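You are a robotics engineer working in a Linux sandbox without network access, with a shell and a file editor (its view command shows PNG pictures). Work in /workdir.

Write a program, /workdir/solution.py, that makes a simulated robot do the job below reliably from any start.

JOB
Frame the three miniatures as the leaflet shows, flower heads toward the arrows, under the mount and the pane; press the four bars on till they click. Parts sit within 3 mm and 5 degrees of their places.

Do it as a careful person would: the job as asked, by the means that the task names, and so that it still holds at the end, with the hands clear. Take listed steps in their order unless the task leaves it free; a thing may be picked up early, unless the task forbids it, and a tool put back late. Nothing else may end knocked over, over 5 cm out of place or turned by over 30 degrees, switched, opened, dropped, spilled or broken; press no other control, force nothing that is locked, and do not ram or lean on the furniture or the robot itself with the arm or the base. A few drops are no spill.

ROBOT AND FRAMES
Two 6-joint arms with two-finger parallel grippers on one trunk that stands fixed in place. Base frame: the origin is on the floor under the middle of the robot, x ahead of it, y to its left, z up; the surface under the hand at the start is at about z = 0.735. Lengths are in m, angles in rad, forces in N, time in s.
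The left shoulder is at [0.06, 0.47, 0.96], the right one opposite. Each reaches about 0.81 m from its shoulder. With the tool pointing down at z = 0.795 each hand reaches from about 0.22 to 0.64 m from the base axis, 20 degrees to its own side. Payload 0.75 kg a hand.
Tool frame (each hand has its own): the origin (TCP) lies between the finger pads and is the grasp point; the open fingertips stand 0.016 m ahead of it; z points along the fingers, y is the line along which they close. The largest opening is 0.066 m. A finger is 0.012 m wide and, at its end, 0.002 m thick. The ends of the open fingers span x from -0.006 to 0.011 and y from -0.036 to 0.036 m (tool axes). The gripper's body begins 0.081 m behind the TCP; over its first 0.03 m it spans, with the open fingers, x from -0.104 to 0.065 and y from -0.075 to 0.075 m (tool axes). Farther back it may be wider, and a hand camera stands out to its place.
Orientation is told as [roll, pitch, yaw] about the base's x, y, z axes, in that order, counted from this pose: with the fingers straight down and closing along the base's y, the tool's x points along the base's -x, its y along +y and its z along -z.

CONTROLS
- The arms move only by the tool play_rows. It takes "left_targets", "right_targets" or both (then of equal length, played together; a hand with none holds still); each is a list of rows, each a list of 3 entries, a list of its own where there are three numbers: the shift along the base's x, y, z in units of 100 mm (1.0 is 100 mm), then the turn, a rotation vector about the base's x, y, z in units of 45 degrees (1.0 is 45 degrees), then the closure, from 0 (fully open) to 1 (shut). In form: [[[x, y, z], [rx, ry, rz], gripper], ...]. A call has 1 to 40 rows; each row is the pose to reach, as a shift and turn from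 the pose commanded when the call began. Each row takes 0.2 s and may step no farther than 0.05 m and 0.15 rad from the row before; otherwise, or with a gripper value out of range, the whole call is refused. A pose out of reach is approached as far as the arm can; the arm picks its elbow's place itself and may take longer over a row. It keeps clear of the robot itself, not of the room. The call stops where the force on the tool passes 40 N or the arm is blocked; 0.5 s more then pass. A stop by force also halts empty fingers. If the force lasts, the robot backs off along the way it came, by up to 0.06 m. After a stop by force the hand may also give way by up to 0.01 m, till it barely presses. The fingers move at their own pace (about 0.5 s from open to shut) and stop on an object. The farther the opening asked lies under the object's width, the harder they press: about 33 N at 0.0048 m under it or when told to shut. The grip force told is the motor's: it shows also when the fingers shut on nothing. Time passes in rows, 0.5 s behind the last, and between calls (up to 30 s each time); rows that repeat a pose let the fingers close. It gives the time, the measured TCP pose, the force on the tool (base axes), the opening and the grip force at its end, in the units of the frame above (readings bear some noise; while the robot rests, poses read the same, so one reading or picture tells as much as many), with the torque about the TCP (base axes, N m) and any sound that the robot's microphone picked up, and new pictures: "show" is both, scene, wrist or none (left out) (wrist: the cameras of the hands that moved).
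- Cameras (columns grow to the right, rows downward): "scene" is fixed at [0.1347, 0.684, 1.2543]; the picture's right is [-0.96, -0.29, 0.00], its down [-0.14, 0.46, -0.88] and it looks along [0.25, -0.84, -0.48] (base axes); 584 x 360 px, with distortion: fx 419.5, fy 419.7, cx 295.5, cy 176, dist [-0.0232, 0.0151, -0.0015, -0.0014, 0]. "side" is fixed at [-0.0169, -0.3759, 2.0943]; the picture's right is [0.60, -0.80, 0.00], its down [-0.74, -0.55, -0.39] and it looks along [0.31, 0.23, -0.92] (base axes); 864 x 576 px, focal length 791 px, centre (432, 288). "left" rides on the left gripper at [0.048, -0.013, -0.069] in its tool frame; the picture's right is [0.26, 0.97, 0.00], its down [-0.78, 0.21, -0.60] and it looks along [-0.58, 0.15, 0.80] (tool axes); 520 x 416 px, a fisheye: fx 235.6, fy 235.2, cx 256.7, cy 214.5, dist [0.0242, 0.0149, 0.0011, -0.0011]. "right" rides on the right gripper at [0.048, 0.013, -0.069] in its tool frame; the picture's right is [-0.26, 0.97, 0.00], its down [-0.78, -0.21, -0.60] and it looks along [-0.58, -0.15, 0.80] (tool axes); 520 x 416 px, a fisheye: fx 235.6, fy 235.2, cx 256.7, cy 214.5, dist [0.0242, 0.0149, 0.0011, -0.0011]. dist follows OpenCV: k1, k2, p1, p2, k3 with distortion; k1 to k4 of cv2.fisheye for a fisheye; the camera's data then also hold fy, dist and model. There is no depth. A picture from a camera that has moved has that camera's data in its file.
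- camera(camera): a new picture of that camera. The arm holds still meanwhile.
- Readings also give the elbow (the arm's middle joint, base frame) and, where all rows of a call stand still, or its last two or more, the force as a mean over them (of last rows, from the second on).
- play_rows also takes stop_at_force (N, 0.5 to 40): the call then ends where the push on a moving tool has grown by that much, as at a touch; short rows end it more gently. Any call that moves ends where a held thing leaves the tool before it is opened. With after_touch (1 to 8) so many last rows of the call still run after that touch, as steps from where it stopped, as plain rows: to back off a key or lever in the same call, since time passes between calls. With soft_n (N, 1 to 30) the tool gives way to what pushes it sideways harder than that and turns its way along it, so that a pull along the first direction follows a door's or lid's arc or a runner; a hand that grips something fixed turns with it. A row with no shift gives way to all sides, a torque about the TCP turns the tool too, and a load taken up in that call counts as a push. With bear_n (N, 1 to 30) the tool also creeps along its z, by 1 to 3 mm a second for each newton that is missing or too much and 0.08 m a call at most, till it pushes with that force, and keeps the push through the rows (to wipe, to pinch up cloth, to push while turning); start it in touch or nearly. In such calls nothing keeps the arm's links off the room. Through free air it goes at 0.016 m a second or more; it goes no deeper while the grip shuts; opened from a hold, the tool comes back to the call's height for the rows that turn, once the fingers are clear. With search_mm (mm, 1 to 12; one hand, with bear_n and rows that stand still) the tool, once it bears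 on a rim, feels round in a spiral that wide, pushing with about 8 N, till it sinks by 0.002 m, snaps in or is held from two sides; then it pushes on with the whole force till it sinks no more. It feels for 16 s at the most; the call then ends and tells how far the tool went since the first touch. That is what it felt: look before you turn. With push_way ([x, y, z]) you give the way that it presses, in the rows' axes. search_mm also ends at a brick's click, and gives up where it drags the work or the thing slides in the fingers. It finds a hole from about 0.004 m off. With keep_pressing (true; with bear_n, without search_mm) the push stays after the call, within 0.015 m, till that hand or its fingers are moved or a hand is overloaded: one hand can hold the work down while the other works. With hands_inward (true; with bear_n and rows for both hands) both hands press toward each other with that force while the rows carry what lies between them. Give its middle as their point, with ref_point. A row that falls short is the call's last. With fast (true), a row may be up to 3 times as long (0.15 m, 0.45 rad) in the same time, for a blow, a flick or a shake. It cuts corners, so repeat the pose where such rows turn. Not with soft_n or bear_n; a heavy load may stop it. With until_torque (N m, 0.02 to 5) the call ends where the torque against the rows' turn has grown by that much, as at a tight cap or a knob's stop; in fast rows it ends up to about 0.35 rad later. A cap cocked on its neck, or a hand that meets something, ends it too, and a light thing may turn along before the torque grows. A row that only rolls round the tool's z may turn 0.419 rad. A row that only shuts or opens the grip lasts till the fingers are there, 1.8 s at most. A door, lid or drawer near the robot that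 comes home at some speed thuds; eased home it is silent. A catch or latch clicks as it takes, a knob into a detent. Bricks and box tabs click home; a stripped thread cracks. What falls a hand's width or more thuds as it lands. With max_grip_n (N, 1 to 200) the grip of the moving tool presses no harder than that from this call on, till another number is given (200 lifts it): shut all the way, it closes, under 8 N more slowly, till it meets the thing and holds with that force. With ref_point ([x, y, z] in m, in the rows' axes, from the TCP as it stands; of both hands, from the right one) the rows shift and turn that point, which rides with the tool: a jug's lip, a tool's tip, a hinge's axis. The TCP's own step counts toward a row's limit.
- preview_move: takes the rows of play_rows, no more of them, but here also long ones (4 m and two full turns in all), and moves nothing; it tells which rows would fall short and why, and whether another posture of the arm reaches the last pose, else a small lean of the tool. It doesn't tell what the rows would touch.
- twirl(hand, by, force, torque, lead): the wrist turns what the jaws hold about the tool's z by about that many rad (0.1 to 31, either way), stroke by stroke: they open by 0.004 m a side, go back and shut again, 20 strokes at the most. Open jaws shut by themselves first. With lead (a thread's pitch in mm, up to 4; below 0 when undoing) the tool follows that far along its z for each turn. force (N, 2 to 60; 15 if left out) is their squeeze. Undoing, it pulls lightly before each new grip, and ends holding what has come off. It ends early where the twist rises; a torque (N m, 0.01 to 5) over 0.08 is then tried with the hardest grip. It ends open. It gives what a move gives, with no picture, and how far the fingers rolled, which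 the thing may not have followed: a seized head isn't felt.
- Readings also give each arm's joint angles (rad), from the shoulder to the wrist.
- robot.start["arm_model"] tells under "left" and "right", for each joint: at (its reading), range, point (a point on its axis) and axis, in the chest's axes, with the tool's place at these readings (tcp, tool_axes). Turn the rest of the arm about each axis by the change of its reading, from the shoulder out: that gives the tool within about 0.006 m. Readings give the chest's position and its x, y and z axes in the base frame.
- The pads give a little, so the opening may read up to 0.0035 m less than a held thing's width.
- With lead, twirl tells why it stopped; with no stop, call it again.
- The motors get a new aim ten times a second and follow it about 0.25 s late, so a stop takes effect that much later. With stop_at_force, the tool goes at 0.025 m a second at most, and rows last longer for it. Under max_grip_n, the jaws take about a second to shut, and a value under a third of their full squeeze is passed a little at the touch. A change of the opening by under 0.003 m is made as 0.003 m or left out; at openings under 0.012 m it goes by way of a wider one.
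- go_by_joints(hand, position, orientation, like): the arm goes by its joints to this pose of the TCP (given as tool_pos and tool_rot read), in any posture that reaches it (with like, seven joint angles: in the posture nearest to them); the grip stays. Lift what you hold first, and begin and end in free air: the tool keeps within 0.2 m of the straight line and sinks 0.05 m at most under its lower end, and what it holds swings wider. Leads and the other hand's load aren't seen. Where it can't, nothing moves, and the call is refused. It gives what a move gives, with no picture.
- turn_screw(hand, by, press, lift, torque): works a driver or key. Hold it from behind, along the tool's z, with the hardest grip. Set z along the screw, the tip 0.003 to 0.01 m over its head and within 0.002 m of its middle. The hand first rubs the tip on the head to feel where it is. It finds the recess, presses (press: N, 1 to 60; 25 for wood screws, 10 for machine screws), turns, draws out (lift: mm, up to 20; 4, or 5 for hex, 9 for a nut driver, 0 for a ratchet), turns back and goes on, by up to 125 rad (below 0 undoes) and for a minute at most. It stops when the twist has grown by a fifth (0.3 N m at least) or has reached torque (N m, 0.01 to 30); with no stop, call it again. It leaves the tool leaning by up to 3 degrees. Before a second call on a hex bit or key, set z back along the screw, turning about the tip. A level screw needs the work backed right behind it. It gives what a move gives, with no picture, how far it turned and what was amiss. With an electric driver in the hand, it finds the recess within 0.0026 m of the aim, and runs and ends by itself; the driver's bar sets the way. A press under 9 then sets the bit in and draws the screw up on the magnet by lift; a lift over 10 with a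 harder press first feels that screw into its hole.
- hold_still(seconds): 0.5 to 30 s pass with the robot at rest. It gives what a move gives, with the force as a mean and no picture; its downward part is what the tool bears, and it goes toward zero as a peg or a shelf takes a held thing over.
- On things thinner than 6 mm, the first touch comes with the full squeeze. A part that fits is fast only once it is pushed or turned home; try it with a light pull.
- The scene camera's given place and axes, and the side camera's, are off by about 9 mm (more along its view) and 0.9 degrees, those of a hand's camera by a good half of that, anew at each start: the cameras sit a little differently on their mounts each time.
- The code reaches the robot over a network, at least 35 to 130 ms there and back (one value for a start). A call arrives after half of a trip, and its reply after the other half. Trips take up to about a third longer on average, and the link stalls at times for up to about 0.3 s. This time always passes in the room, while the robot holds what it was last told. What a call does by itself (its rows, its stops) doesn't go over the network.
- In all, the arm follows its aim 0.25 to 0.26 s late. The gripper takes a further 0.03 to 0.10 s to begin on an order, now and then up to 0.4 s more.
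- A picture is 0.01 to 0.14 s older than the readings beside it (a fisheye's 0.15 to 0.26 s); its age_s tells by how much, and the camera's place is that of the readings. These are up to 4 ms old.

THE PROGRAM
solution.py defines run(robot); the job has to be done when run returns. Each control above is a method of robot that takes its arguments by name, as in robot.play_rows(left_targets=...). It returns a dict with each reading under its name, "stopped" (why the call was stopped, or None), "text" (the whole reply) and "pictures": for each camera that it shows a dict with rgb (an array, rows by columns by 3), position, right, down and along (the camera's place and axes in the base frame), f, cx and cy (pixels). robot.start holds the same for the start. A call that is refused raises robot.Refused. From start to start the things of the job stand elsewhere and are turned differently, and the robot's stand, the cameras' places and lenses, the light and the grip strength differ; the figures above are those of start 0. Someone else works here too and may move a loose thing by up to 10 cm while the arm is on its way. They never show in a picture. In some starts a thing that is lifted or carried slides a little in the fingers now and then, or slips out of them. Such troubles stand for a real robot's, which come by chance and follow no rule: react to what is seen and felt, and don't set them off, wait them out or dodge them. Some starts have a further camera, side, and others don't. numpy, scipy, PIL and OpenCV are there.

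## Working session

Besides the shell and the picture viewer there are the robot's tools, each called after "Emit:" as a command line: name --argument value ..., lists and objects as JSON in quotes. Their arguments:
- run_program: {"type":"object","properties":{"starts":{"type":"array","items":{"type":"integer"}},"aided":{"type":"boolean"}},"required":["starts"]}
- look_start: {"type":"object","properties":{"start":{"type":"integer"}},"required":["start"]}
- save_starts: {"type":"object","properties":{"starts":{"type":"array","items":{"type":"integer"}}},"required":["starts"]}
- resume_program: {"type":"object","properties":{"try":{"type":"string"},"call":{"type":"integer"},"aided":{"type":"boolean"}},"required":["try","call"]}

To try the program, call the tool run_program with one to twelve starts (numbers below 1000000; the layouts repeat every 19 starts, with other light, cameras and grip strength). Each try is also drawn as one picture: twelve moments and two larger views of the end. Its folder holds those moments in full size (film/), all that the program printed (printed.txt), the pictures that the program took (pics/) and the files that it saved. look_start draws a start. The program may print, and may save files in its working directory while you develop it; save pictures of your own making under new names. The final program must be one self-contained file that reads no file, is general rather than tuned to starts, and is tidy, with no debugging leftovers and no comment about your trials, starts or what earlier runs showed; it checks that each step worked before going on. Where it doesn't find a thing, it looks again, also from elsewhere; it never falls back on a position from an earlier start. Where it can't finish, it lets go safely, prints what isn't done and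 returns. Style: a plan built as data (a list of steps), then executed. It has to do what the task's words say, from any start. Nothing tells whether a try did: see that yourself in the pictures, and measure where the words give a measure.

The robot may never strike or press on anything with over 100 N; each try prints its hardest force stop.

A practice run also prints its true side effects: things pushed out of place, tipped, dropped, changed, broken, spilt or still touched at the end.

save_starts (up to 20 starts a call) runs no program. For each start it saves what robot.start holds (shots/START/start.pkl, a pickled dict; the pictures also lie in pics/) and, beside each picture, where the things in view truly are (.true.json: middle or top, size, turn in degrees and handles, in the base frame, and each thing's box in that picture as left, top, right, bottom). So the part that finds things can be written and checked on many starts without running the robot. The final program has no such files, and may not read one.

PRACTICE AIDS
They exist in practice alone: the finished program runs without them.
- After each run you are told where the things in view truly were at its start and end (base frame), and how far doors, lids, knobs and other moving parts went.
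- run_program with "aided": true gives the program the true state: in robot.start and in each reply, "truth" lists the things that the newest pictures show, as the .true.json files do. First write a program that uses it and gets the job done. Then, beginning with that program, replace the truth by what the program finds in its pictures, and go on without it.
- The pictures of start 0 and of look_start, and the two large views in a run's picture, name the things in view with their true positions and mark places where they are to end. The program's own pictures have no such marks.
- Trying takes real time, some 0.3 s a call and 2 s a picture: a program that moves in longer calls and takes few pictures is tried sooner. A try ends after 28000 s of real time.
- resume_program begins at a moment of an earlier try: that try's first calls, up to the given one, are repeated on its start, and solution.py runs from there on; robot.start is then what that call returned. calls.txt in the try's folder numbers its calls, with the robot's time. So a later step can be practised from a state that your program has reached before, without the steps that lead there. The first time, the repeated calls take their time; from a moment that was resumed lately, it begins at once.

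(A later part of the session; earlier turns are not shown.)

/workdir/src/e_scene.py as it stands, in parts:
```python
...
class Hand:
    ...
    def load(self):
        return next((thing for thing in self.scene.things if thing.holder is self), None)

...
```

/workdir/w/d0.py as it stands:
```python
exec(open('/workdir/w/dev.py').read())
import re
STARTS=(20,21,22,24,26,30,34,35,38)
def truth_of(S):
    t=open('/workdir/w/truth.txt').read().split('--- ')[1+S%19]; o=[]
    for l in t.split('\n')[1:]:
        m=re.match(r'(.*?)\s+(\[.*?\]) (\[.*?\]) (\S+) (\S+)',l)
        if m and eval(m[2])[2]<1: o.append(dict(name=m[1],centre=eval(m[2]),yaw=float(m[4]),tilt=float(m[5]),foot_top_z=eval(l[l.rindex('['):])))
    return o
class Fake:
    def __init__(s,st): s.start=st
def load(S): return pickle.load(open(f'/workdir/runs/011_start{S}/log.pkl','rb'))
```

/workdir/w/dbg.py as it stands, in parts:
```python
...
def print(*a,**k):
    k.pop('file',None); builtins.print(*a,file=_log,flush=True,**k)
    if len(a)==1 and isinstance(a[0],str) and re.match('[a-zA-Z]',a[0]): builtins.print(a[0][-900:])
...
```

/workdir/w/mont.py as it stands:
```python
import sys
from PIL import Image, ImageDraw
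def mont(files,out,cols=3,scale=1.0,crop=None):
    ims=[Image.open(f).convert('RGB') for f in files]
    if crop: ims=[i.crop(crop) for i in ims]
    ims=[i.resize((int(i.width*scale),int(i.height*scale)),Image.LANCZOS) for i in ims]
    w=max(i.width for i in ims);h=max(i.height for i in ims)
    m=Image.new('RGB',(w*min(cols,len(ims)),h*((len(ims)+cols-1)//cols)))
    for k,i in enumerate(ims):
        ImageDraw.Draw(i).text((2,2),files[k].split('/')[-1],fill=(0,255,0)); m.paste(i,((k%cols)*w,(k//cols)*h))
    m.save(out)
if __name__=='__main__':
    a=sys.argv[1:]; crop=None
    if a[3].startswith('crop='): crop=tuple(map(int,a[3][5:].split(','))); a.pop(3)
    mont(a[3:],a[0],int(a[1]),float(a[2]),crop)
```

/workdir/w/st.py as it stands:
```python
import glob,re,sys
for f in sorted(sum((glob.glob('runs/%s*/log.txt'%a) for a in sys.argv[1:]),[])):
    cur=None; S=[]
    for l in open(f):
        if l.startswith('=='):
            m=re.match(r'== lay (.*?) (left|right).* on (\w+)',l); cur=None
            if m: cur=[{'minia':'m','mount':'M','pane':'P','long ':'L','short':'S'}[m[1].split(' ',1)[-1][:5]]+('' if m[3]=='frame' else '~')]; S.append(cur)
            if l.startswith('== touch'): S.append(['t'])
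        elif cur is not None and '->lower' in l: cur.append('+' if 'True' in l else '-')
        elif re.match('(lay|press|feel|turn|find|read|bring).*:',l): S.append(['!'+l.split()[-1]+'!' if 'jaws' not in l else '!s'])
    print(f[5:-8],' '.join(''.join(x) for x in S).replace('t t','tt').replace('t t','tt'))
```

```bash
cd /workdir; python3 w/st.py 026; grep -n -E '^(lay|press|feel|find|==)|>>|TRUTH|found' runs/026_start122/log.txt | cut -c1-170 | sed -n '/pick mount/,$p' | head -70
```

```text
026_start114 m-+ m~ !was! m+ m~+ m+ M-+ !hand! P+ tt L+ t L+ t S+ t S+ t
026_start116 m+ m----+ m+ M+ P---+ ttt L+ t L+ t S+ t S+ t
026_start117 m+ m~ m !hand! !afar! m+ m~+ m+ M~+ M+ P~+ P-+ tt L+ t L+ t S-+ t S+ t
026_start119 m+ m-+ m~+ m+ M-+ P+ ttt L+ t L+ t S+ t !was! S--+ t
026_start120 m~+ m+ m~+ !down! m-+ !was! m~+ m+ M-- !s M !s M---+ P----+ tt L--+ t L+ t S+ t S~+ S+ t
026_start122 m+ m+ m+ M+ M-+ !down! P--------- !down! P--------- !down! P--- !s !place! P tttt !goal! !goal! !goal! !goal! !goal! L !was! !frame! !frame! !frame! L~+
026_start124 m~+ m+ m~+ !one! !one! m+ m~ !hand! m !hand! !afar! m+ M+ P+ tt L-+ t L+ t S--+ t S !s S+ t
026_start125 m+ m~+ !was! m+ m~+ m-+ M~+ M+ P~+ P+ tt L+ t L+ t S-+ t S !s S~+ S- !s S !s S-+ S-+ S !s S+ tttt
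026_start126 m+ m~+ m+ m+ M+ P+ tt L+ t L+ t S !s S-- !s S+ t S+ t
026_start127 m+ m+ m~+ m+ M+ P+ tt L+ t L+ t S+ t S~+ S--- !s S-+ t
026_start130 m+ m+ m~+ m+ M+ P+ tt L+ t L+ t S-+ t S~+ S-+ t
026_start131 m+ m~+ m+ m+ M+ P-+ tt L+ t L+ t S- !s S+ t S+ t
122:== pick mount left grip [ 3.8  0.  13. ] lean 0 roll 0 on table from [391.5 360.4 749.3] to [391.5 360.4 749.3]
137:== lay mount left grip [ 4.1  0.1 12.6] lean 0 roll 0 on frame from [391.3 359.2 778.6] to [397.7  63.6 755. ]
159:   TRUTH green window mount [396.  64. 759.] 93.0 2
161:== pick mount left grip [ 3.8  0.  13. ] lean 0 roll 0 on table from [398.1  62.  757.1] to [398.1  62.  757.1]
176:== lay mount left grip [ 3.7  0.  14. ] lean 0 roll -0 on frame from [397.1  63.6 786.8] to [397.9  63.7 755. ]
202:== pick pane left grip [ 3.8  0.  14. ] lean 0 roll 0 on table from [480.7 368.4 748.6] to [480.7 368.4 748.6]
209:lay the pane in: the pane moved as the fingers came down
211:   found pane [479.6 368.1 748.3] -85 tilt 0
212:== pick pane left grip [ 3.8  0.  14. ] lean 0 roll 0 on table from [479.6 368.1 748.3] to [479.6 368.1 748.3]
227:== lay pane left grip [8.  0.2 8.9] lean -1 roll -1 on frame from [482.2 369.5 779.2] to [397.8  63.1 756.9]
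319:lay the pane in: there is no place to put the pane down
320:== lay pane left grip [ 8.  -0.4  8.8] lean -0 roll 1 on frame from [398.3  62.3 763.3] to [398.3  62.3 756.9]
375:   TRUTH triple picture frame [400.  61. 751.] -88.0 0
376:   TRUTH pink cosmos miniature [398. 121. 752.] -88.0 0
377:   TRUTH purple agapanthus miniature [401.  61. 752.] -88.0 0
378:   TRUTH yellow daisy miniature [403.   1. 752.] -88.0 0
388:   TRUTH green window mount [402.  61. 759.] 92.0 6
424:   TRUTH pink cosmos miniature [403. 116. 752.] -88.0 0
425:   TRUTH purple agapanthus miniature [405.  56. 752.] -88.0 0
426:   TRUTH yellow daisy miniature [407.  -4. 752.] -88.0 0
431:   TRUTH triple picture frame [405.  56. 751.] -88.0 0
436:   TRUTH green window mount [406.  56. 758.] 92.0 3
440:lay the pane in: there is no place to put the pane down
441:== lay pane left grip [ 7.2 -0.8  8.2] lean 1 roll 3 on frame from [405.3  55.5 765.2] to [404.9  55.5 757.3]
446:   TRUTH pink cosmos miniature [408. 112. 752.] -88.0 0
449:   TRUTH purple agapanthus miniature [410.  52. 752.] -88.0 0
454:   TRUTH yellow daisy miniature [412.  -8. 752.] -88.0 0
457:   TRUTH triple picture frame [411.  51. 751.] -88.0 0
458:   TRUTH green window mount [412.  51. 757.] 92.0 1
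484:lay the pane in: the pane slid in the jaws
514:lay the pane in: there is no way to bring the pane to its place
515:== lay pane left grip [ 8.8 -1.  11.3] lean 6 roll 4 on frame from [294.2 354.8 912.8] to [414.4  47.3 757.5]
516:   >> c907 stopped in row 20 (left hand): the held thing left the tool; the commanded pose is now the measured one
517:   TRUTH clear pane [400.  66. 764.] 88.0 2
519:== touch frame [ 30. -39.  25.] left lean 5
523:== touch frame [ 0.  0. 24.] left lean 5
528:   TRUTH clear pane [414.  61. 764.] 89.0 4
530:== touch frame [ 0.  0. 24.] left lean 5
535:   TRUTH clear pane [415.  52. 761.] 90.0 2
537:== touch frame [ 0.  0. 24.] left lean 5
543:== pick first long bar right grip [-70.5   0.   19. ] lean 0 roll 0 on table from [ 246.8 -218.3  735.6] to [ 246.8 -218.3  735.6]
550:   >> c1001 right hand out of reach, approached as far as the arm can: row 1 (row 1: the arm would meet the robot's body; short by 0.007 m and 0.0 rad)
551:lay the first long bar in: the right hand stopped: it could not reach its goal
552:== pick first long bar right grip [-64.3   0.   19.7] lean -5 roll 0 on table from [ 245.7 -219.   737.2] to [ 245.7 -219.   737.2]
559:   >> c1011 right hand out of reach, approached as far as the arm can: row 1 (row 1: the arm would meet the robot's body; short by 0.009 m and 0.0 rad)
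560:lay the first long bar in: the right hand stopped: it could not reach its goal
561:== pick first long bar right grip [42.1  0.  19.7] lean -5 roll 0 on table from [ 246.7 -217.7  737.1] to [ 246.7 -217.7  737.1]
568:   >> c1020 right hand out of reach, approached as far as the arm can: row 1 (row 1: the arm would meet the robot's body; short by 0.004 m and 0.0 rad)
569:lay the first long bar in: the right hand stopped: it could not reach its goal
570:== pick first long bar right grip [71.9  0.  19. ] lean 5 roll 0 on table from [ 245.8 -218.4  737.3] to [ 245.8 -218.4  737.3]
577:   >> c1033 right hand out of reach, approached as far as the arm can: row 1 (row 1: the arm would meet the robot's body; short by 0.015 m and 0.0 rad)
578:lay the first long bar in: the right hand stopped: it could not reach its goal
579:== pick first long bar right grip [-19.8   0.   19.7] lean -5 roll 0 on table from [ 247.2 -217.   738.6] to [ 247.2 -217.   738.6]
586:   >> c1042 right hand out of reach, approached as far as the arm can: row 1 (row 1: the arm would meet the robot's body; short by 0.01 m and 0.0 rad)
587:lay the first long bar in: the right hand stopped: it could not reach its goal
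588:== pick first long bar right grip [-27.4   1.7  20. ] lean 5 roll 5 on table from [ 247.2 -217.1  737.6] to [ 247.2 -217.1  737.6]
603:== lay first long bar right grip [-27.7   1.   20.7] lean 5 roll 4 on frame from [ 247.3 -217.   764.5] to [378.7  47.3 760.7]
606:lay the first long bar in: the frame is not where it was
637:find the frame: not found: frame
668:find the frame: not found: frame
700:find the frame: not found: frame
701:== lay first long bar right grip [-36.3   0.1  23.6] lean 26 roll 0 on table from [ 276.8 -518.7  884.7] to [280.  60. 735.]
711:   TRUTH long frame bar [278.  59. 741.] -90.0 0
```

View /workdir/runs/026_start122/film.png

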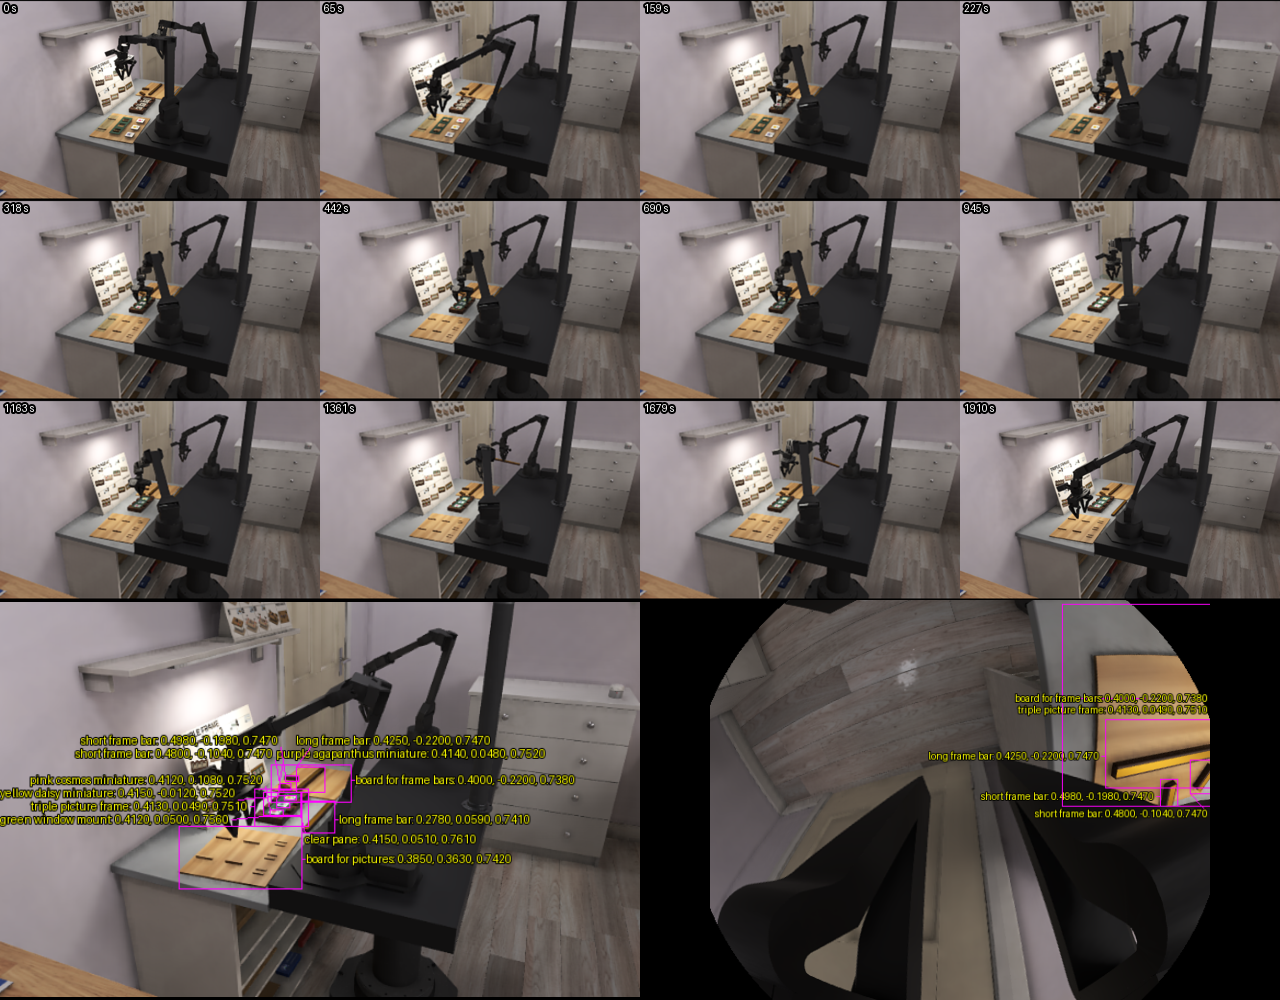

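```bash
cd /workdir; sed -n 176,250p runs/026_start122/log.txt | cut -c1-230; sed -n 1,27p runs/026_start122/log.txt | grep found
```

```text
== lay mount left grip [ 3.7  0.  14. ] lean 0 roll -0 on frame from [397.1  63.6 786.8] to [397.9  63.7 755. ]
 L82 t=356 c267 n0 mount:207/0.80 frame:104/0.99
     held [-0.4  0.3  0.4] [0.9 0.1 0.1]  part [-0.7  0.5 46.5] [ 0.8  0.2 -0. ] F [ 3.3 -1.5  4.3] w 58.7
 L83 t=358 c269 n0 mount=:210/0.81 frame:88/0.99
     held [-0.4  0.3  0.4] [0.9 0.1 0.1]  part [ 0.7  0.9 18.8] [ 0.2 -0.  -0. ] F [ 1.9 -1.1  4.5] w 58.7
 L84 t=363 c274 n4 mount:210/0.81 frame:86/0.82
     held [ 0.   0.2 -0. ] [0.7 0.  0.1]  part [0.5 0.3 6.2] [-0.   0.1 -0.1] F [ 5.7 -7.3 -1.1] w 58.7
 L85 t=364 c276 n1 mount:212/0.82 frame:87/0.81x0.50
     held [-0.1  0.1  0.1] [0.6 0.4 0.1]  part [-0.9 -1.   4.9] [-0.5  0.1 -0. ] F [-1.9  2.8  7.2] w 58.7
 L86 t=366 c278 n1 mount=:216/0.83 frame:97/0.82x0.45
     held [-0.1  0.1  0.1] [0.6 0.4 0.1]  part [-1.  -1.1  4.9] [-0.5  0.1 -0. ] F [-3.6  1.7 11.1] w 58.7
 L87 t=368 c280 n1 mount=:220/0.85 frame:106/0.84x0.50
     held [-0.1  0.1  0.1] [0.6 0.4 0.1]  part [-1.  -1.2  4.9] [-0.4  0.2 -0. ] F [ 2.5 -3.1  4.4] w 58.7
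   ->lower False
 L88 t=376 c289 n8 mount=:212/0.82 frame:88/0.83
     held [-0.1  0.1  0.1] [0.6 0.4 0.1]  part [ 0.9 -0.1  7.2] [ 0.4 -0.2 -0.1] F [-2.6  1.6 -1.3] w 58.7
 L89 t=380 c293 n1 mount=:211/0.81 frame:97/0.85x0.58
     held [-0.1  0.1  0.1] [0.6 0.4 0.1]  part [0.4 0.5 4.9] [ 0.5 -0.1 -0. ] F [-4.4  5.2  3.8] w 58.7
 L90 t=382 c297 n1 mount=:205/0.79 frame:80/0.78x0.45
     held [-0.1  0.1  0.1] [0.6 0.4 0.1]  part [-0.2 -0.2  3.5] [ 0.4  0.2 -0. ] F [-0.1  0.   3.8] w 58.7
 L91 t=384 c299 n1 mount=:190/0.80 frame:138/0.83x0.55
     held [-0.1  0.1  0.1] [0.6 0.4 0.1]  part [-0.2 -0.3  1.7] [ 0.4  0.2 -0.1] F [-0.1  0.5  3.4] w 58.7
 L92 t=386 c301 n1 mount=:161/0.70 frame:144/0.86x0.62
     held [-0.1  0.1  0.1] [0.6 0.4 0.1]  part [0.2 0.2 0.2] [ 0.5  0.1 -0. ] F [-5.5  6.7  3.4] w 58.7
   ->lower True
 L93 t=389 c304 n0 frame:183/0.98 mount:33/1.00  part [-0.1  0.2 -0.3] [-0.1 -0.1  0.1] F [ 0.6 -1.2 -6.9] w 66.0
== pick pane left grip [ 3.8  0.  14. ] lean 0 roll 0 on table from [480.7 368.4 748.6] to [480.7 368.4 748.6]
 L94 t=398 c308 n0 frame:45/0.88(1.7mm,0.2d) pane:138/0.97
     tool [ 0.9 -0.  76.1] [ 0.1 -0.2 -0.1] w 66.0
 L95 t=400 c310 n0 frame:36/0.69 paneW:91/0.57(4.1mm,0.1d)
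     tool [ 0.9  3.1 26. ] [ 0.2  0.2 -0.1] w 66.0
   ~ 0.1 0.0 0.2 L96 t=403 c313 n1 frame:36/0.71 pane!:77/0.47
     tool [-0.  -0.1  7.6] [ 0.1 -0.1  0. ] w 66.0
lay the pane in: the pane moved as the fingers came down
 L97 t=409 c318 n0 frame:35/0.87
   found pane [479.6 368.1 748.3] -85 tilt 0
== pick pane left grip [ 3.8  0.  14. ] lean 0 roll 0 on table from [479.6 368.1 748.3] to [479.6 368.1 748.3]
 L98 t=417 c322 n0 frame:44/0.88(1.6mm,0.2d) pane:141/0.98(1.2mm,1.0d)
     tool [-1.9 -1.  74.2] [ 0.3 -0.9  0.8] w 66.0
 L99 t=419 c324 n0 frame:42/0.79 paneW:89/0.55(5.4mm,1.2d)
     tool [-0.   2.7 28.2] [ 1.   0.8 -0.4] w 66.0
 L100 t=421 c326 n0 frame:34/0.70 pane:83/0.52
     tool [ 1.  -0.   8.4] [0.5 0.3 0.2] w 66.0
   ~ -0.5 -0.9 0.3   ~ 0.0 0.0 -0.0 L101 t=423 c329 n2 frame:36/0.74 pane:81/0.52
     tool [ 0.3 -0.3 -0.1] [0.6 0.5 0.2] w 66.0
 L102 t=423 c330 n0 frame:35/0.72 pane:78/0.50
     tool [ 0.4 -0.3 -0.1] [0.6 0.6 0.2] w 66.0
 L103 t=425 c332 n0 paneW:96/0.70(6.4mm,1.4d) frame:26/0.72
     held [-4.2  0.2  5.1] [ 0.7 -0.8 -0.5] w 58.7
 L104 t=427 c334 n0 pane=:135/0.98 frame:26/0.68
     held [-4.2  0.2  5.1] [ 0.7 -0.8 -0.5] w 58.7
== lay pane left grip [8.  0.2 8.9] lean -1 roll -1 on frame from [482.2 369.5 779.2] to [397.8  63.1 756.9]
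 L105 t=436 c338 n0 pane=:92/0.97 frame:171/1.00
     held [ 0. -0.  0.] [-0. -0. -0.]  part [ 1.8  1.5 40.7] [ 0.2 -0.2 -0.1] F [-3.8  4.   3.7] w 58.7
 L106 t=438 c340 n0 pane:22/1.00 frame:160/0.98
     held [ 0.  -0.  -0.1] [-0.3 -0.2 -0. ]  part [ 0.9  0.8 18.4] [-0.2  0.1 -0.1] F [-0.5  0.9  3.7] w 58.7
 L107 t=446 c349 n8 pane!:0/0.00x0.00 frame:130/0.82
     held [ 0.  -0.  -0.1] [-0.3 -0.2 -0. ]  part [-0.1 -0.3  6.8] [ 0.  -0.2 -0. ] F [-6.7  7.8 -1. ] w 58.7
 L108 t=448 c351 n1 pane!:0/0.00x0.00 frame:136/0.85x0.62
     held [ 0.  -0.  -0.1] [-0.3 -0.2 -0. ]  part [-1.2 -1.   6.9] [-0.2  0.2  0.1] F [ 4.3 -4.5  0.9] w 58.7
 L109 t=449 c353 n1 pane!:0/0.00x0.00 frame:135/0.85x0.60
     held [ 0.  -0.  -0.1] [-0.3 -0.2 -0. ]  part [-1.4 -1.3  6.2] [-0.4  0.4 -0. ] F [ 2.1 -3.2  4.3] w 58.7
 L110 t=451 c355 n1 pane!:0/0.00x0.00 frame:135/0.85x0.60
     held [ 0.  -0.  -0.1] [-0.3 -0.2 -0. ]  part [-1.5 -1.3  6.2] [-0.4  0.4 -0. ] F [-1.6  1.4  7.2] w 58.7
   ->lower False
 L111 t=452 c357 n0 pane:13/0.97 frame:148/0.91x0.76
     held [ 0.  -0.2  0.1] [-0.8  0.2  0.3]  part [ 0.7  0.5 15.4] [-0.4 -0.5  0.4] F [ 10.1 -11.9  -7.4] w 58.7
 L112 t=457 c362 n4 pane!:0/0.00x0.00 frame:139/0.87
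     held [ 0.  -0.2  0.1] [-0.8  0.2  0.3]  part [0.5 0.5 6.2] [-0.5 -0.3 -0.1] F [ 0.2  0.5 -0.5] w 58.7
 L113 t=458 c364 n1 pane!:0/0.00x0.00 frame:135/0.83x0.56
     held [ 0.  -0.2  0.1] [-0.8  0.2  0.3]  part [-0.3 -0.1  6.1] [-0.7  0.1 -0.2] F [-3.   4.3 11.5] w 58.7
 L114 t=460 c366 n1 pane!:0/0.00x0.00 frame:136/0.83x0.55
     held [ 0.  -0.2  0.1] [-0.8  0.2  0.3]  part [-0.3 -0.1  6. ] [-0.6  0.1 -0.3] F [ 1.  -0.8 10.4] w 58.7
   ->lower False
 L115 t=462 c368 n0 pane!:0/0.00x0.00 frame:148/0.90
   found frame [387.2  71.  735. ] -86 tilt 0
   found leaflet [556.   73.6 736. ] -89 tilt 76
   found one board [ 395.7 -215.2  734.9] -89 tilt 0
   found first long bar [ 243.6 -214.9  738. ] -88 tilt 2
   found first short bar [ 474.1 -100.8  739. ] -32 tilt 4
   found second short bar [ 494.6 -194.2  738.7] -168 tilt 2
   found second long bar [ 421.2 -220.3  740.8] -90 tilt 2
   found pink miniature [311.9 276.6 743.2] -85 tilt 0
   found mount [391.1 362.  747.8] -85 tilt 0
   found pane [480.5 369.2 746.9] -85 tilt 1
   found purple miniature [299.  434.3 742.7] -85 tilt 0
   found yellow miniature [305.8 353.9 742.7] -85 tilt 0
```

```bash
cd /workdir; python3 w/mont.py w/a.png 3 0.55 runs/026_start122/L{094,095,100,102,103,104}.jpg; grep -n "def pane_shape" -A14 src/b_shapes.py; sed -n '/^class Fit/,$p' src/c_track.py | head -150
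```

```text
208:def pane_shape(u=95.0, v=30.0, top=2.0):
209-    shape = Shape(glassy=True)
210-    shape.box(-u, u, -v, v, 0, top)
211-    shape.rim(-u, u, -v, v, top, TINTED, UNSEEN, step=2)
212-    shape.rim(-u, u, -v, v, 0, UNSEEN, TINTED, step=2)
213-    return shape.done()
214-
215-
216-def bar_shape(u, inlaid=False, v=10.2, body=12.6, top=13.2, gold=6.4):
217-    """A bar before a light ground, or before the frame, where only its gilt strip stands out."""
218-    shape, step = Shape(firm=0.55), 3 if u > 50 else 2
219-    shape.box(-u, u, -v, v, 0, body)
220-    shape.rim(-u, u, -gold, gold, top, GOLDEN, sides="vV", step=step)
221-    shape.rim(-u, u, -gold, gold, top, GILT_END, sides="uU", step=1.5)
222-    if not inlaid:
class Fit:
    """A shape's pose in the camera, what the picture tells about it, and how much of it was found.

    `share` is the part of the edges in sight that was found, `crosswise` that of those across its length.
    """
    pose: np.ndarray
    information: np.ndarray
    found: int
    share: float
    crosswise: float
    error: float

    @property
    def merit(self):
        return self.found * self.share * (1.5 - self.error)

    def offset(self, other):
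        """About how many pixels the edges of the shape at another pose lie from the fitted ones."""
        step = six_of(inv(other) @ self.pose)
        return np.sqrt(step @ self.information @ step / max(self.found, 1))


def camera_pose(picture):
    return pose(picture["position"], squared_up(np.array([picture["right"], picture["down"], picture["along"]]).T))


class Lens:
    """A hand's fisheye camera: its projection and its place in the tool's frame."""

    def __init__(self, picture, tool):
        self.focal = np.array([picture["f"], picture.get("fy", picture["f"])])
        self.centre = np.array([picture["cx"], picture["cy"]])
        self.bend = np.r_[np.asarray(picture["dist"])[3::-1], 1.0]
        self.nominal = self.mount = inv(tool) @ camera_pose(picture)
        height, width = picture["rgb"].shape[:2]
        grid = np.stack(np.meshgrid(np.arange(width), np.arange(height)), -1)
        radius = norm(grid - self.centre, axis=2)
        lit = cv2.blur(picture["rgb"].max(2), (5, 5)) > 20
        self.circle = radius < np.percentile(radius[lit], 99.9) - 5
        self.circle[:2] = self.circle[-2:] = self.circle[:, :2] = self.circle[:, -2:] = False
        self.all_rays = self.rays(grid).astype(np.float32)
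        self.masks = {}

    def project(self, points):
        off_axis = np.hypot(points[..., 0], points[..., 1])
        angle = np.arctan2(off_axis, points[..., 2])
        scale = angle * np.polyval(self.bend, angle ** 2) / np.maximum(off_axis, 1e-12)
        return points[..., :2] * scale[..., None] * self.focal + self.centre

    def rays(self, pixels):
        bent = (np.asarray(pixels, float) - self.centre) / self.focal
        angle = length = norm(bent, axis=-1, keepdims=True)
        for _ in range(6):
            angle = length / np.polyval(self.bend, angle ** 2)
        return np.concatenate([unit(bent) * np.sin(angle), np.cos(angle)], -1)

    def calibrate(self, rgb, opening):
        """Finds where the camera truly sits from the fingers' outlines. Tells whether they were found."""
        tool = inv(self.nominal)
        fit = View(self, rgb).fit(fingers_shape(opening), tool, spread([4, 4, 9], 0.4, self.nominal), least=6)
        if fit.share > 0.7:
            self.mount, self.masks = inv(fit.pose), {}
        return fit.share > 0.7

    def covered(self, corners, margin):
        """The pixels behind the convex hull of some points, given in the camera's frame."""
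        planes = ConvexHull(np.vstack([np.zeros(3), unit(corners)])).equations
        planes = planes[np.abs(planes[:, 3]) < 1e-9, :3].astype(np.float32)
        inside = np.full(self.circle.shape, len(planes) > 0)
        for plane in planes:
            inside &= self.all_rays @ plane < margin / self.focal[0]
        return inside

    def beside_fingers(self, opening):
        key = round(opening / (0.4 * MM))
        if key not in self.masks:
            solids = [(solid + Y_AXIS * key * 0.2 * MM) * [1, side, 1] for solid in FINGER_SOLIDS for side in (-1, 1)]
            hidden = [self.covered(carry(inv(self.mount), solid), 3) for solid in solids + [PALM_SOLID]]
            self.masks[key] = self.circle & ~np.any(hidden, 0)
        return self.masks[key]


class View:
    """One picture of a hand camera. With an opening given, the fingers are masked."""

    def __init__(self, lens, rgb, opening=None):
        self.lens, self.project = lens, lens.project
        self.rgb = rgb.astype(np.float32)
        self.clear = lens.circle if opening is None else lens.beside_fingers(opening)
        self.logs = np.log(cv2.GaussianBlur(self.rgb, (0, 0), 0.8) + 10)
        self.slopes = None

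    def shows(self, pixels):
        height, width = self.clear.shape
        at = np.rint(pixels).astype(int)
        return self.clear[at[..., 1].clip(0, height - 1), at[..., 0].clip(0, width - 1)]

    def colours(self, pixels):
        pixels = pixels.astype(np.float32)
        return cv2.remap(self.rgb, pixels, None, cv2.INTER_CUBIC, borderMode=cv2.BORDER_REPLICATE)

    def logs_at(self, pixels):
        return cv2.remap(self.logs, pixels.astype(np.float32), None, cv2.INTER_LINEAR, borderMode=cv2.BORDER_REPLICATE)

    def rates(self, at, points):
        """Pixels of the points of a thing at the pose `at`, and their rates with its small motions."""
        seen = carry(at, points)
        pixels = self.project(seen)
        by_shift = np.stack([self.project(seen + 1e-5 * axis) - pixels for axis in at[:3, :3].T], -1) / 1e-5
        return pixels, np.concatenate([by_shift, np.cross(points[:, None], by_shift)], -1)

    def edges(self, shape, at, hiders):
        """The samples in sight: indices, pixels, normals onto their faces, colour steps and weights.

        The faint edges of glass count only where the ground behind them is plain.
        """
        eye = inv(at)[:3, 3]
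        to_eye = eye - shape.points
        walled = (to_eye * shape.outward).sum(1) > 0
        contrast = np.where(walled[:, None], shape.crease, shape.outline)
        pixels, rates = self.rates(at, shape.points)
        tangent, outward, down = ((rates[..., :3] @ way[..., None])[..., 0]
                                  for way in (shape.along, shape.outward, -shape.face))
        normal = unit(tangent[:, ::-1] * [1, -1])
        normal *= -np.sign((normal * outward).sum(1, keepdims=True))
        wall = np.abs((down * normal).sum(1)) * shape.drop
        keep = contrast.any(1) & self.shows(pixels) & ((unit(to_eye) * shape.face).sum(1) > 0.1)
        keep &= ~(walled & (wall > 0.4) & (wall < 2.0))
        index = np.flatnonzero(keep)
        index = index[~shape.hides(eye, shape.points[index] + 0.1 * MM * unit(to_eye[index]), -0.02 * MM)]
        for other, other_at in hiders:
            into = inv(other_at) @ at
            spots, margin = shape.points[index], 0.8 * MM
            if shape.glassy:
                spots, margin = spots + 5 * (spots - eye), 3 * MM
            hidden = partial(other.hides, carry(into, eye), carry(into, spots))
            index = index[~hidden(margin) | (other.plain and hidden(-2.5 * MM))]
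        weight = np.minimum(1, norm(tangent[index], axis=1) * shape.spacing[index] / 4)
        return index, pixels[index], normal[index], contrast[index], weight

    def steps(self, pixels, normal, contrast, reach, least):
        """Offsets and strengths of the three best colour steps across each sample."""
        across = np.arange(-reach - 2, reach + 2.01, 0.5)
        line = pixels[:, None] + normal[:, None] * across[:, None]
        beside = 1.2 * (normal[:, ::-1] * [1, -1])[:, None]
        colour = sum(self.colours(line + side * beside) for side in (-1, 0, 1)) / 3
        colour = colour ** 2 / (2 * colour.mean(1, keepdims=True) + 10)
        rise = 2 * gaussian_filter1d((colour * unit(contrast)[:, None]).sum(2), 1.2, axis=1, order=1, mode="nearest")
        before, here, after = rise[:, 3:-5], rise[:, 4:-4], rise[:, 5:-3]
        peak = (here > before) & (here >= after) & (here > least) & self.shows(line[:, 4:-4])
```

View /workdir/w/a.png

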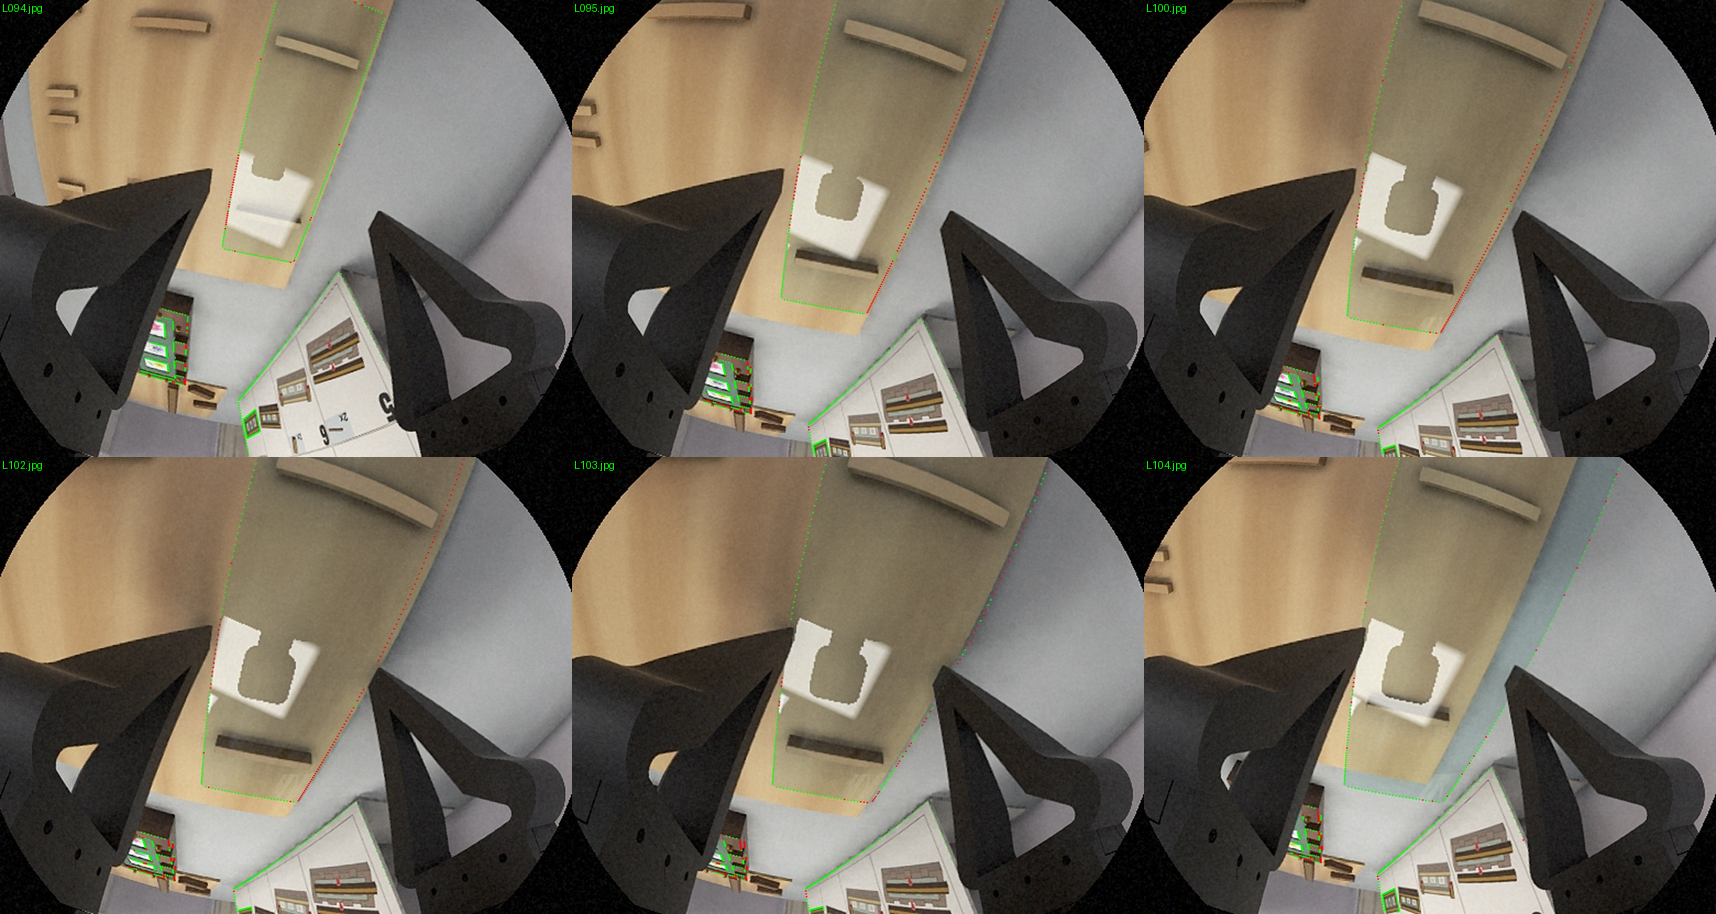

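```bash
cd /workdir; sed -n 514,543p runs/026_start122/log.txt | cut -c1-150; sed -n 603,612p runs/026_start122/log.txt | cut -c1-150; for r in runs/02[56]_*; do echo -n "${r#runs/}:$(sed -n '1,/== pick/p' $r/log.txt | grep -c 'found.*board') "; done; echo; grep -n -E '^(lay|press|feel|find|==)|>>|TRUTH' runs/026_start124/log.txt | cut -c1-170 | sed -n 1,34p
```

```text
lay the pane in: there is no way to bring the pane to its place
== lay pane left grip [ 8.8 -1.  11.3] lean 6 roll 4 on frame from [294.2 354.8 912.8] to [414.4  47.3 757.5]
   >> c907 stopped in row 20 (left hand): the held thing left the tool; the commanded pose is now the measured one
   TRUTH clear pane [400.  66. 764.] 88.0 2
 L242 t=1093 c913 n0 frame:238/0.97 pane!:0/0.00x0.00  part [2.1 4.2 0. ] [ 0.  -0.  -0.2] F [ 1.1 -0.7 -6.8] w 66.0
== touch frame [ 30. -39.  25.] left lean 5
 L243 t=1095 c915 n0 frame:131/1.00 pane!:0/0.00
 L244 t=1097 c917 n0 frame:119/0.99 pane!:0/0.00
   tips [ 34.9 -37.2  27.6] z 27.74 F [-7.8, 8.6, 7.3]
== touch frame [ 0.  0. 24.] left lean 5
 L245 t=1104 c923 n4 frame:111/0.98 pane!:0/0.00
 L246 t=1105 c925 n0 frame:96/0.96 pane!:0/0.00
   tips [ 5.   1.  28.1] z 28.09 F [-8.2, 8.2, 11.5]
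   RUB   [ 3.6 -1.3  0. ] 4N   [ 4.4 -0.3  1.1] -5N   [3.3 0.5 0.6] -5N   [-0.1 -0.6  0.6] -4N   [-4.4 -0.7  0.9] -5N   [-3.7 -1.   0.4] 9N   [ 1.9 -2
   TRUTH clear pane [414.  61. 764.] 89.0 4
 L247 t=1133 c951 n5 frame:120/0.96 pane!:0/0.00
== touch frame [ 0.  0. 24.] left lean 5
 L248 t=1136 c953 n0 frame:113/0.98 pane!:0/0.00
 L249 t=1137 c955 n0 frame:95/0.97 pane!:0/0.00
   tips [ 6.9  2.7 28. ] z 27.98 F [9.8, -9.9, 5.3]
   RUB   [ 7.  -2.4  0. ] 4N   [5.3 0.7 0.3] -4N   [-2.7 -1.1  0.7] -4N   [-5.  -0.3  0.8] -4N   [ 0.9 -2.   0.5] 4N   [1.4 0.5 1.5] -5N   [0.2 0.6 0.
   TRUTH clear pane [415.  52. 761.] 90.0 2
 L250 t=1161 c976 n4 frame:129/0.99 pane!:0/0.00
== touch frame [ 0.  0. 24.] left lean 5
 L251 t=1164 c980 n0 frame:113/0.98 pane!:0/0.00
 L252 t=1167 c984 n0 frame:94/0.96 pane!:0/0.00
   tips [ 4.5  0.8 25.3] z 25.29 F [-3.8, 3.4, 11.3]

 L253 t=1173 c991 n5 frame:119/0.98 pane!:0/0.00
== pick first long bar right grip [-70.5   0.   19. ] lean 0 roll 0 on table from [ 246.8 -218.3  735.6] to [ 246.8 -218.3  735.6]
== lay first long bar right grip [-27.7   1.   20.7] lean 5 roll 4 on frame from [ 247.3 -217.   764.5] to [378.7  47.3 760.7]
 L276 t=1270 c1062 n0 flong=:102/0.99 frame!:109/0.65
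     held [ 0. -0.  0.] [-0.  0. -0.]  part [ 0.6  2.  44.6] [0.1 0.1 0.2] F [ 7.7 11.7 -4.5] w 20.1
lay the first long bar in: the frame is not where it was
 L277 t=1282 c1067 n0 
 L278 t=1287 c1071 n0 
 L279 t=1293 c1075 n0 
 L280 t=1306 c1080 n0 flong=:101/0.99
 L281 t=1310 c1082 n0 flong=:102/1.00
 L282 t=1315 c1084 n0 flongW:96/0.96(4.1mm,1.3d)
025_start104:2 025_start109:2 025_start110:2 025_start80:2 025_start96:2 025_start99:2 026_start114:2 026_start116:2 026_start117:2 026_start119:2 026_start120:2 026_start122:1 026_start124:2 026_start125:2 026_start126:2 026_start127:1 026_start130:2 026_start131:2 
11:   TRUTH leaflet [ 574. -165. 1417.] -90.0 0
29:== pick pink miniature left grip [ 0.   9.  16.6] lean 20 roll 0 on table from [225.2 283.1 745.5] to [225.2 283.1 745.5]
44:== lay pink miniature left grip [ 0.   8.8 16.4] lean 20 roll 0 on table from [226.9 283.7 775.6] to [500. 400. 735.]
54:   TRUTH pink cosmos miniature [504. 396. 738.] 0.0 0
56:== pick pink miniature left grip [ 3.8  0.  17.2] lean 0 roll 0 on table from [499.5 400.3 735.3] to [499.5 400.3 735.3]
71:== lay pink miniature left grip [ 4.3 -0.1 17.4] lean 0 roll 0 on frame from [499.7 400.5 764.5] to [362.2 126.3 749.1]
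85:   TRUTH pink cosmos miniature [366. 124. 752.] -95.0 0
87:== pick purple miniature left grip [ 0.   9.5 17.2] lean 10 roll 0 on table from [241.4 442.8 745.9] to [241.4 442.8 745.9]
102:== lay purple miniature left grip [ 0.   9.3 16.4] lean 10 roll 0 on table from [241.3 443.6 774.9] to [580. 460. 735.]
112:   TRUTH purple agapanthus miniature [584. 456. 738.] 45.0 0
114:== pick purple miniature left grip [-3.8  0.  17.2] lean 0 roll 0 on table from [578.9 460.1 735. ] to [578.9 460.1 735. ]
115:   >> c166 stopped in row 18 (left hand): the force on the tool passed its limit at 48 N (the readings are from after the stop); the commanded pose is now the measure
116:lay the purple miniature in: the left hand stopped: stopped in row 18 (left hand): the force on the tool passed its limit at 48 N (the readings are from after the sto
117:== pick purple miniature left grip [ 3.8  0.  17.2] lean 0 roll 0 on table from [578.9 460.1 735. ] to [578.9 460.1 735. ]
118:   >> c167 stopped in row 3 (left hand): the force on the tool passed its limit at 46 N (the readings are from after the stop); the commanded pose is now the measured
119:lay the purple miniature in: the left hand stopped: stopped in row 3 (left hand): the force on the tool passed its limit at 46 N (the readings are from after the stop
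120:== pick purple miniature left grip [-3.5  0.  17.2] lean 10 roll 0 on table from [578.9 460.1 735. ] to [578.9 460.1 735. ]
135:== lay purple miniature left grip [-3.  -0.  17.2] lean 10 roll 0 on frame from [579.4 460.2 764.6] to [358.   67.  749.2]
151:   TRUTH purple agapanthus miniature [361.  64. 752.] -94.0 0
153:== pick yellow miniature left grip [ 0.   7.8 17. ] lean 15 roll 0 on table from [234.  363.1 745.8] to [234.  363.1 745.8]
168:== lay yellow miniature left grip [-0.   7.1 16.6] lean 15 roll 0 on table from [234.7 362.6 775.3] to [540. 460. 735.]
169:   >> c240 stopped in row 19 (left hand): the held thing left the tool; the commanded pose is now the measured one
170:lay the yellow miniature in: the yellow miniature slipped out of the left hand
171:   TRUTH yellow daisy miniature [475. 386. 741.] 9.0 7
174:== pick yellow miniature left grip [-5.2  0.  17.2] lean 5 roll 0 on table from [471.4 389.7 736.2] to [471.4 389.7 736.2]
189:== lay yellow miniature left grip [-4.6  0.  16.8] lean 5 roll 0 on frame from [470.4 390.3 767.3] to [353.8   6.9 749.1]
190:   >> c264 stopped in row 20 (left hand): the held thing left the tool; the commanded pose is now the measured one
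191:lay the yellow miniature in: the yellow miniature slipped out of the left hand
192:   TRUTH yellow daisy miniature [373. 238. 751.] 104.0 15
195:== pick yellow miniature left grip [-5.2  0.  17.2] lean 5 roll 0 on table from [368.5 240.2 749.6] to [368.5 240.2 749.6]
198:lay the yellow miniature in: the yellow miniature lies otherwise than it seemed from afar
199:== pick yellow miniature left grip [-5.2  0.  17.2] lean 5 roll 0 on table from [369.4 241.7 747. ] to [369.4 241.7 747. ]
214:== lay yellow miniature left grip [-4.9 -0.  16.4] lean 5 roll -0 on frame from [369.6 239.5 776.4] to [353.6   6.7 749.1]
228:   TRUTH yellow daisy miniature [356.   3. 752.] -95.0 0
```

```bash
cd /workdir; python3 - <<'E'
import pickle,numpy as np
np.set_printoptions(precision=3,suppress=True,linewidth=200)
M=pickle.load(open('runs/026_start124/moves.pkl','rb'))
for m in M:
    if 164<=m['call']<=169: print(m['call'],m['n'],m['ok'],m['before'],m['goal'],m['got'])
E
sed -n 164,168p runs/026_start124/calls.txt | cut -c1-400; ls runs/026_start124/film; cat w/p1.py | head -30
```

```text
166 40 False [-0.058  0.702  1.455  0.228  0.851  2.223] [ 0.014  0.71   1.276  0.049  1.121 -2.309] [-0.038  0.666  1.381  0.106  1.19   0.708]
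167 3 False [-0.038  0.666  1.381  0.106  1.19   0.708] [0.003 0.734 1.23  0.048 1.155 0.822] [-0.02   0.689  1.352  0.108  1.185  0.821]
168 28 True [-0.02   0.689  1.352  0.108  1.185  0.821] [ 0.065  0.64   1.418 -0.111  0.941 -2.176] [ 0.06   0.645  1.361 -0.103  1.023 -2.212]
164 302.7 s hold_still
165 302.8 s camera
166 307.6 s play_rows
167 308.9 s play_rows
168 316.3 s play_rows
00_0s.png
01_38s.png
02_86s.png
03_127s.png
04_187s.png
05_234s.png
06_308s.png
07_380s.png
08_489s.png
09_603s.png
10_744s.png
11_915s.png
exec(open('/workdir/w/d0.py').read())
def build(S):
    st=pickle.load(open(f'/workdir/shots/{S}/start.pkl','rb')); sc=Scene(); H=[Hand(Fake(st),sc,s) for s in('left','right')]; K=Kit(); tiny=spread(.01,.01)
    for t in(K.table,K.trunk): sc.put(t,t.rest,tiny)
    L,Sh=list(K.long_bars),list(K.short_bars)
    for t in truth_of(S):
        n=t['name']; c=np.array(t['centre']); y=t['yaw']*DEG; z=t['foot_top_z'][0]; at=flat(c[0],c[1],z,y)
        if 'triple' in n: th=K.frame
        elif 'for pictures' in n: th=K.boards[0]; th.shape=board_shape(stands=True)
        elif 'board' in n: th=K.boards[1]
        elif 'leaflet' in n:
            if K.leaflet in sc.things: continue
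            th=K.leaflet; at=flat(c[0]-.06,c[1],0,y)@th.rest
        elif 'miniature' in n: k=['pink','purple','yellow'].index(n.split()[0]); th=K.miniatures[k]; th.seats=(flat(.06*(k-1),0,.0138),)
        elif 'mount' in n: th=K.mount
        elif 'pane' in n: th=K.pane
        elif 'long' in n: th=L.pop(0); at=flat(c[0],c[1],max(c[2]-.0063,TABLE+.006*(t['tilt']>0)),y)
        elif 'short' in n: th=Sh.pop(0); at=flat(c[0],c[1],max(c[2]-.0063,TABLE+.006*(t['tilt']>0)),y+np.pi/2)
        else: continue
        sc.put(th,at,tiny)
    sc.spanned=np.vstack([carry(t.now(),t.shape.hull) for t in sc.besides(K.table,K.trunk)])
    return sc,H,K
if __name__=='__main__':
  for S in [int(a) for a in sys.argv[1:]] or range(19):
    sc,H,K=build(S); t0=time.time(); s='%d:'%S; tiny=spread(.01,.01)
    if S==16: K.frame.pose=pose((-.08,0,0))@K.frame.pose
    for p in K.miniatures+[K.mount,K.pane]+K.bars:
        s+=' '+''.join(w[:2] for w in p.name.split()[:2])+'['
        for k in range(4):
            taken=[q.pose[:3,3] for q in K.bars if q.seated]
```

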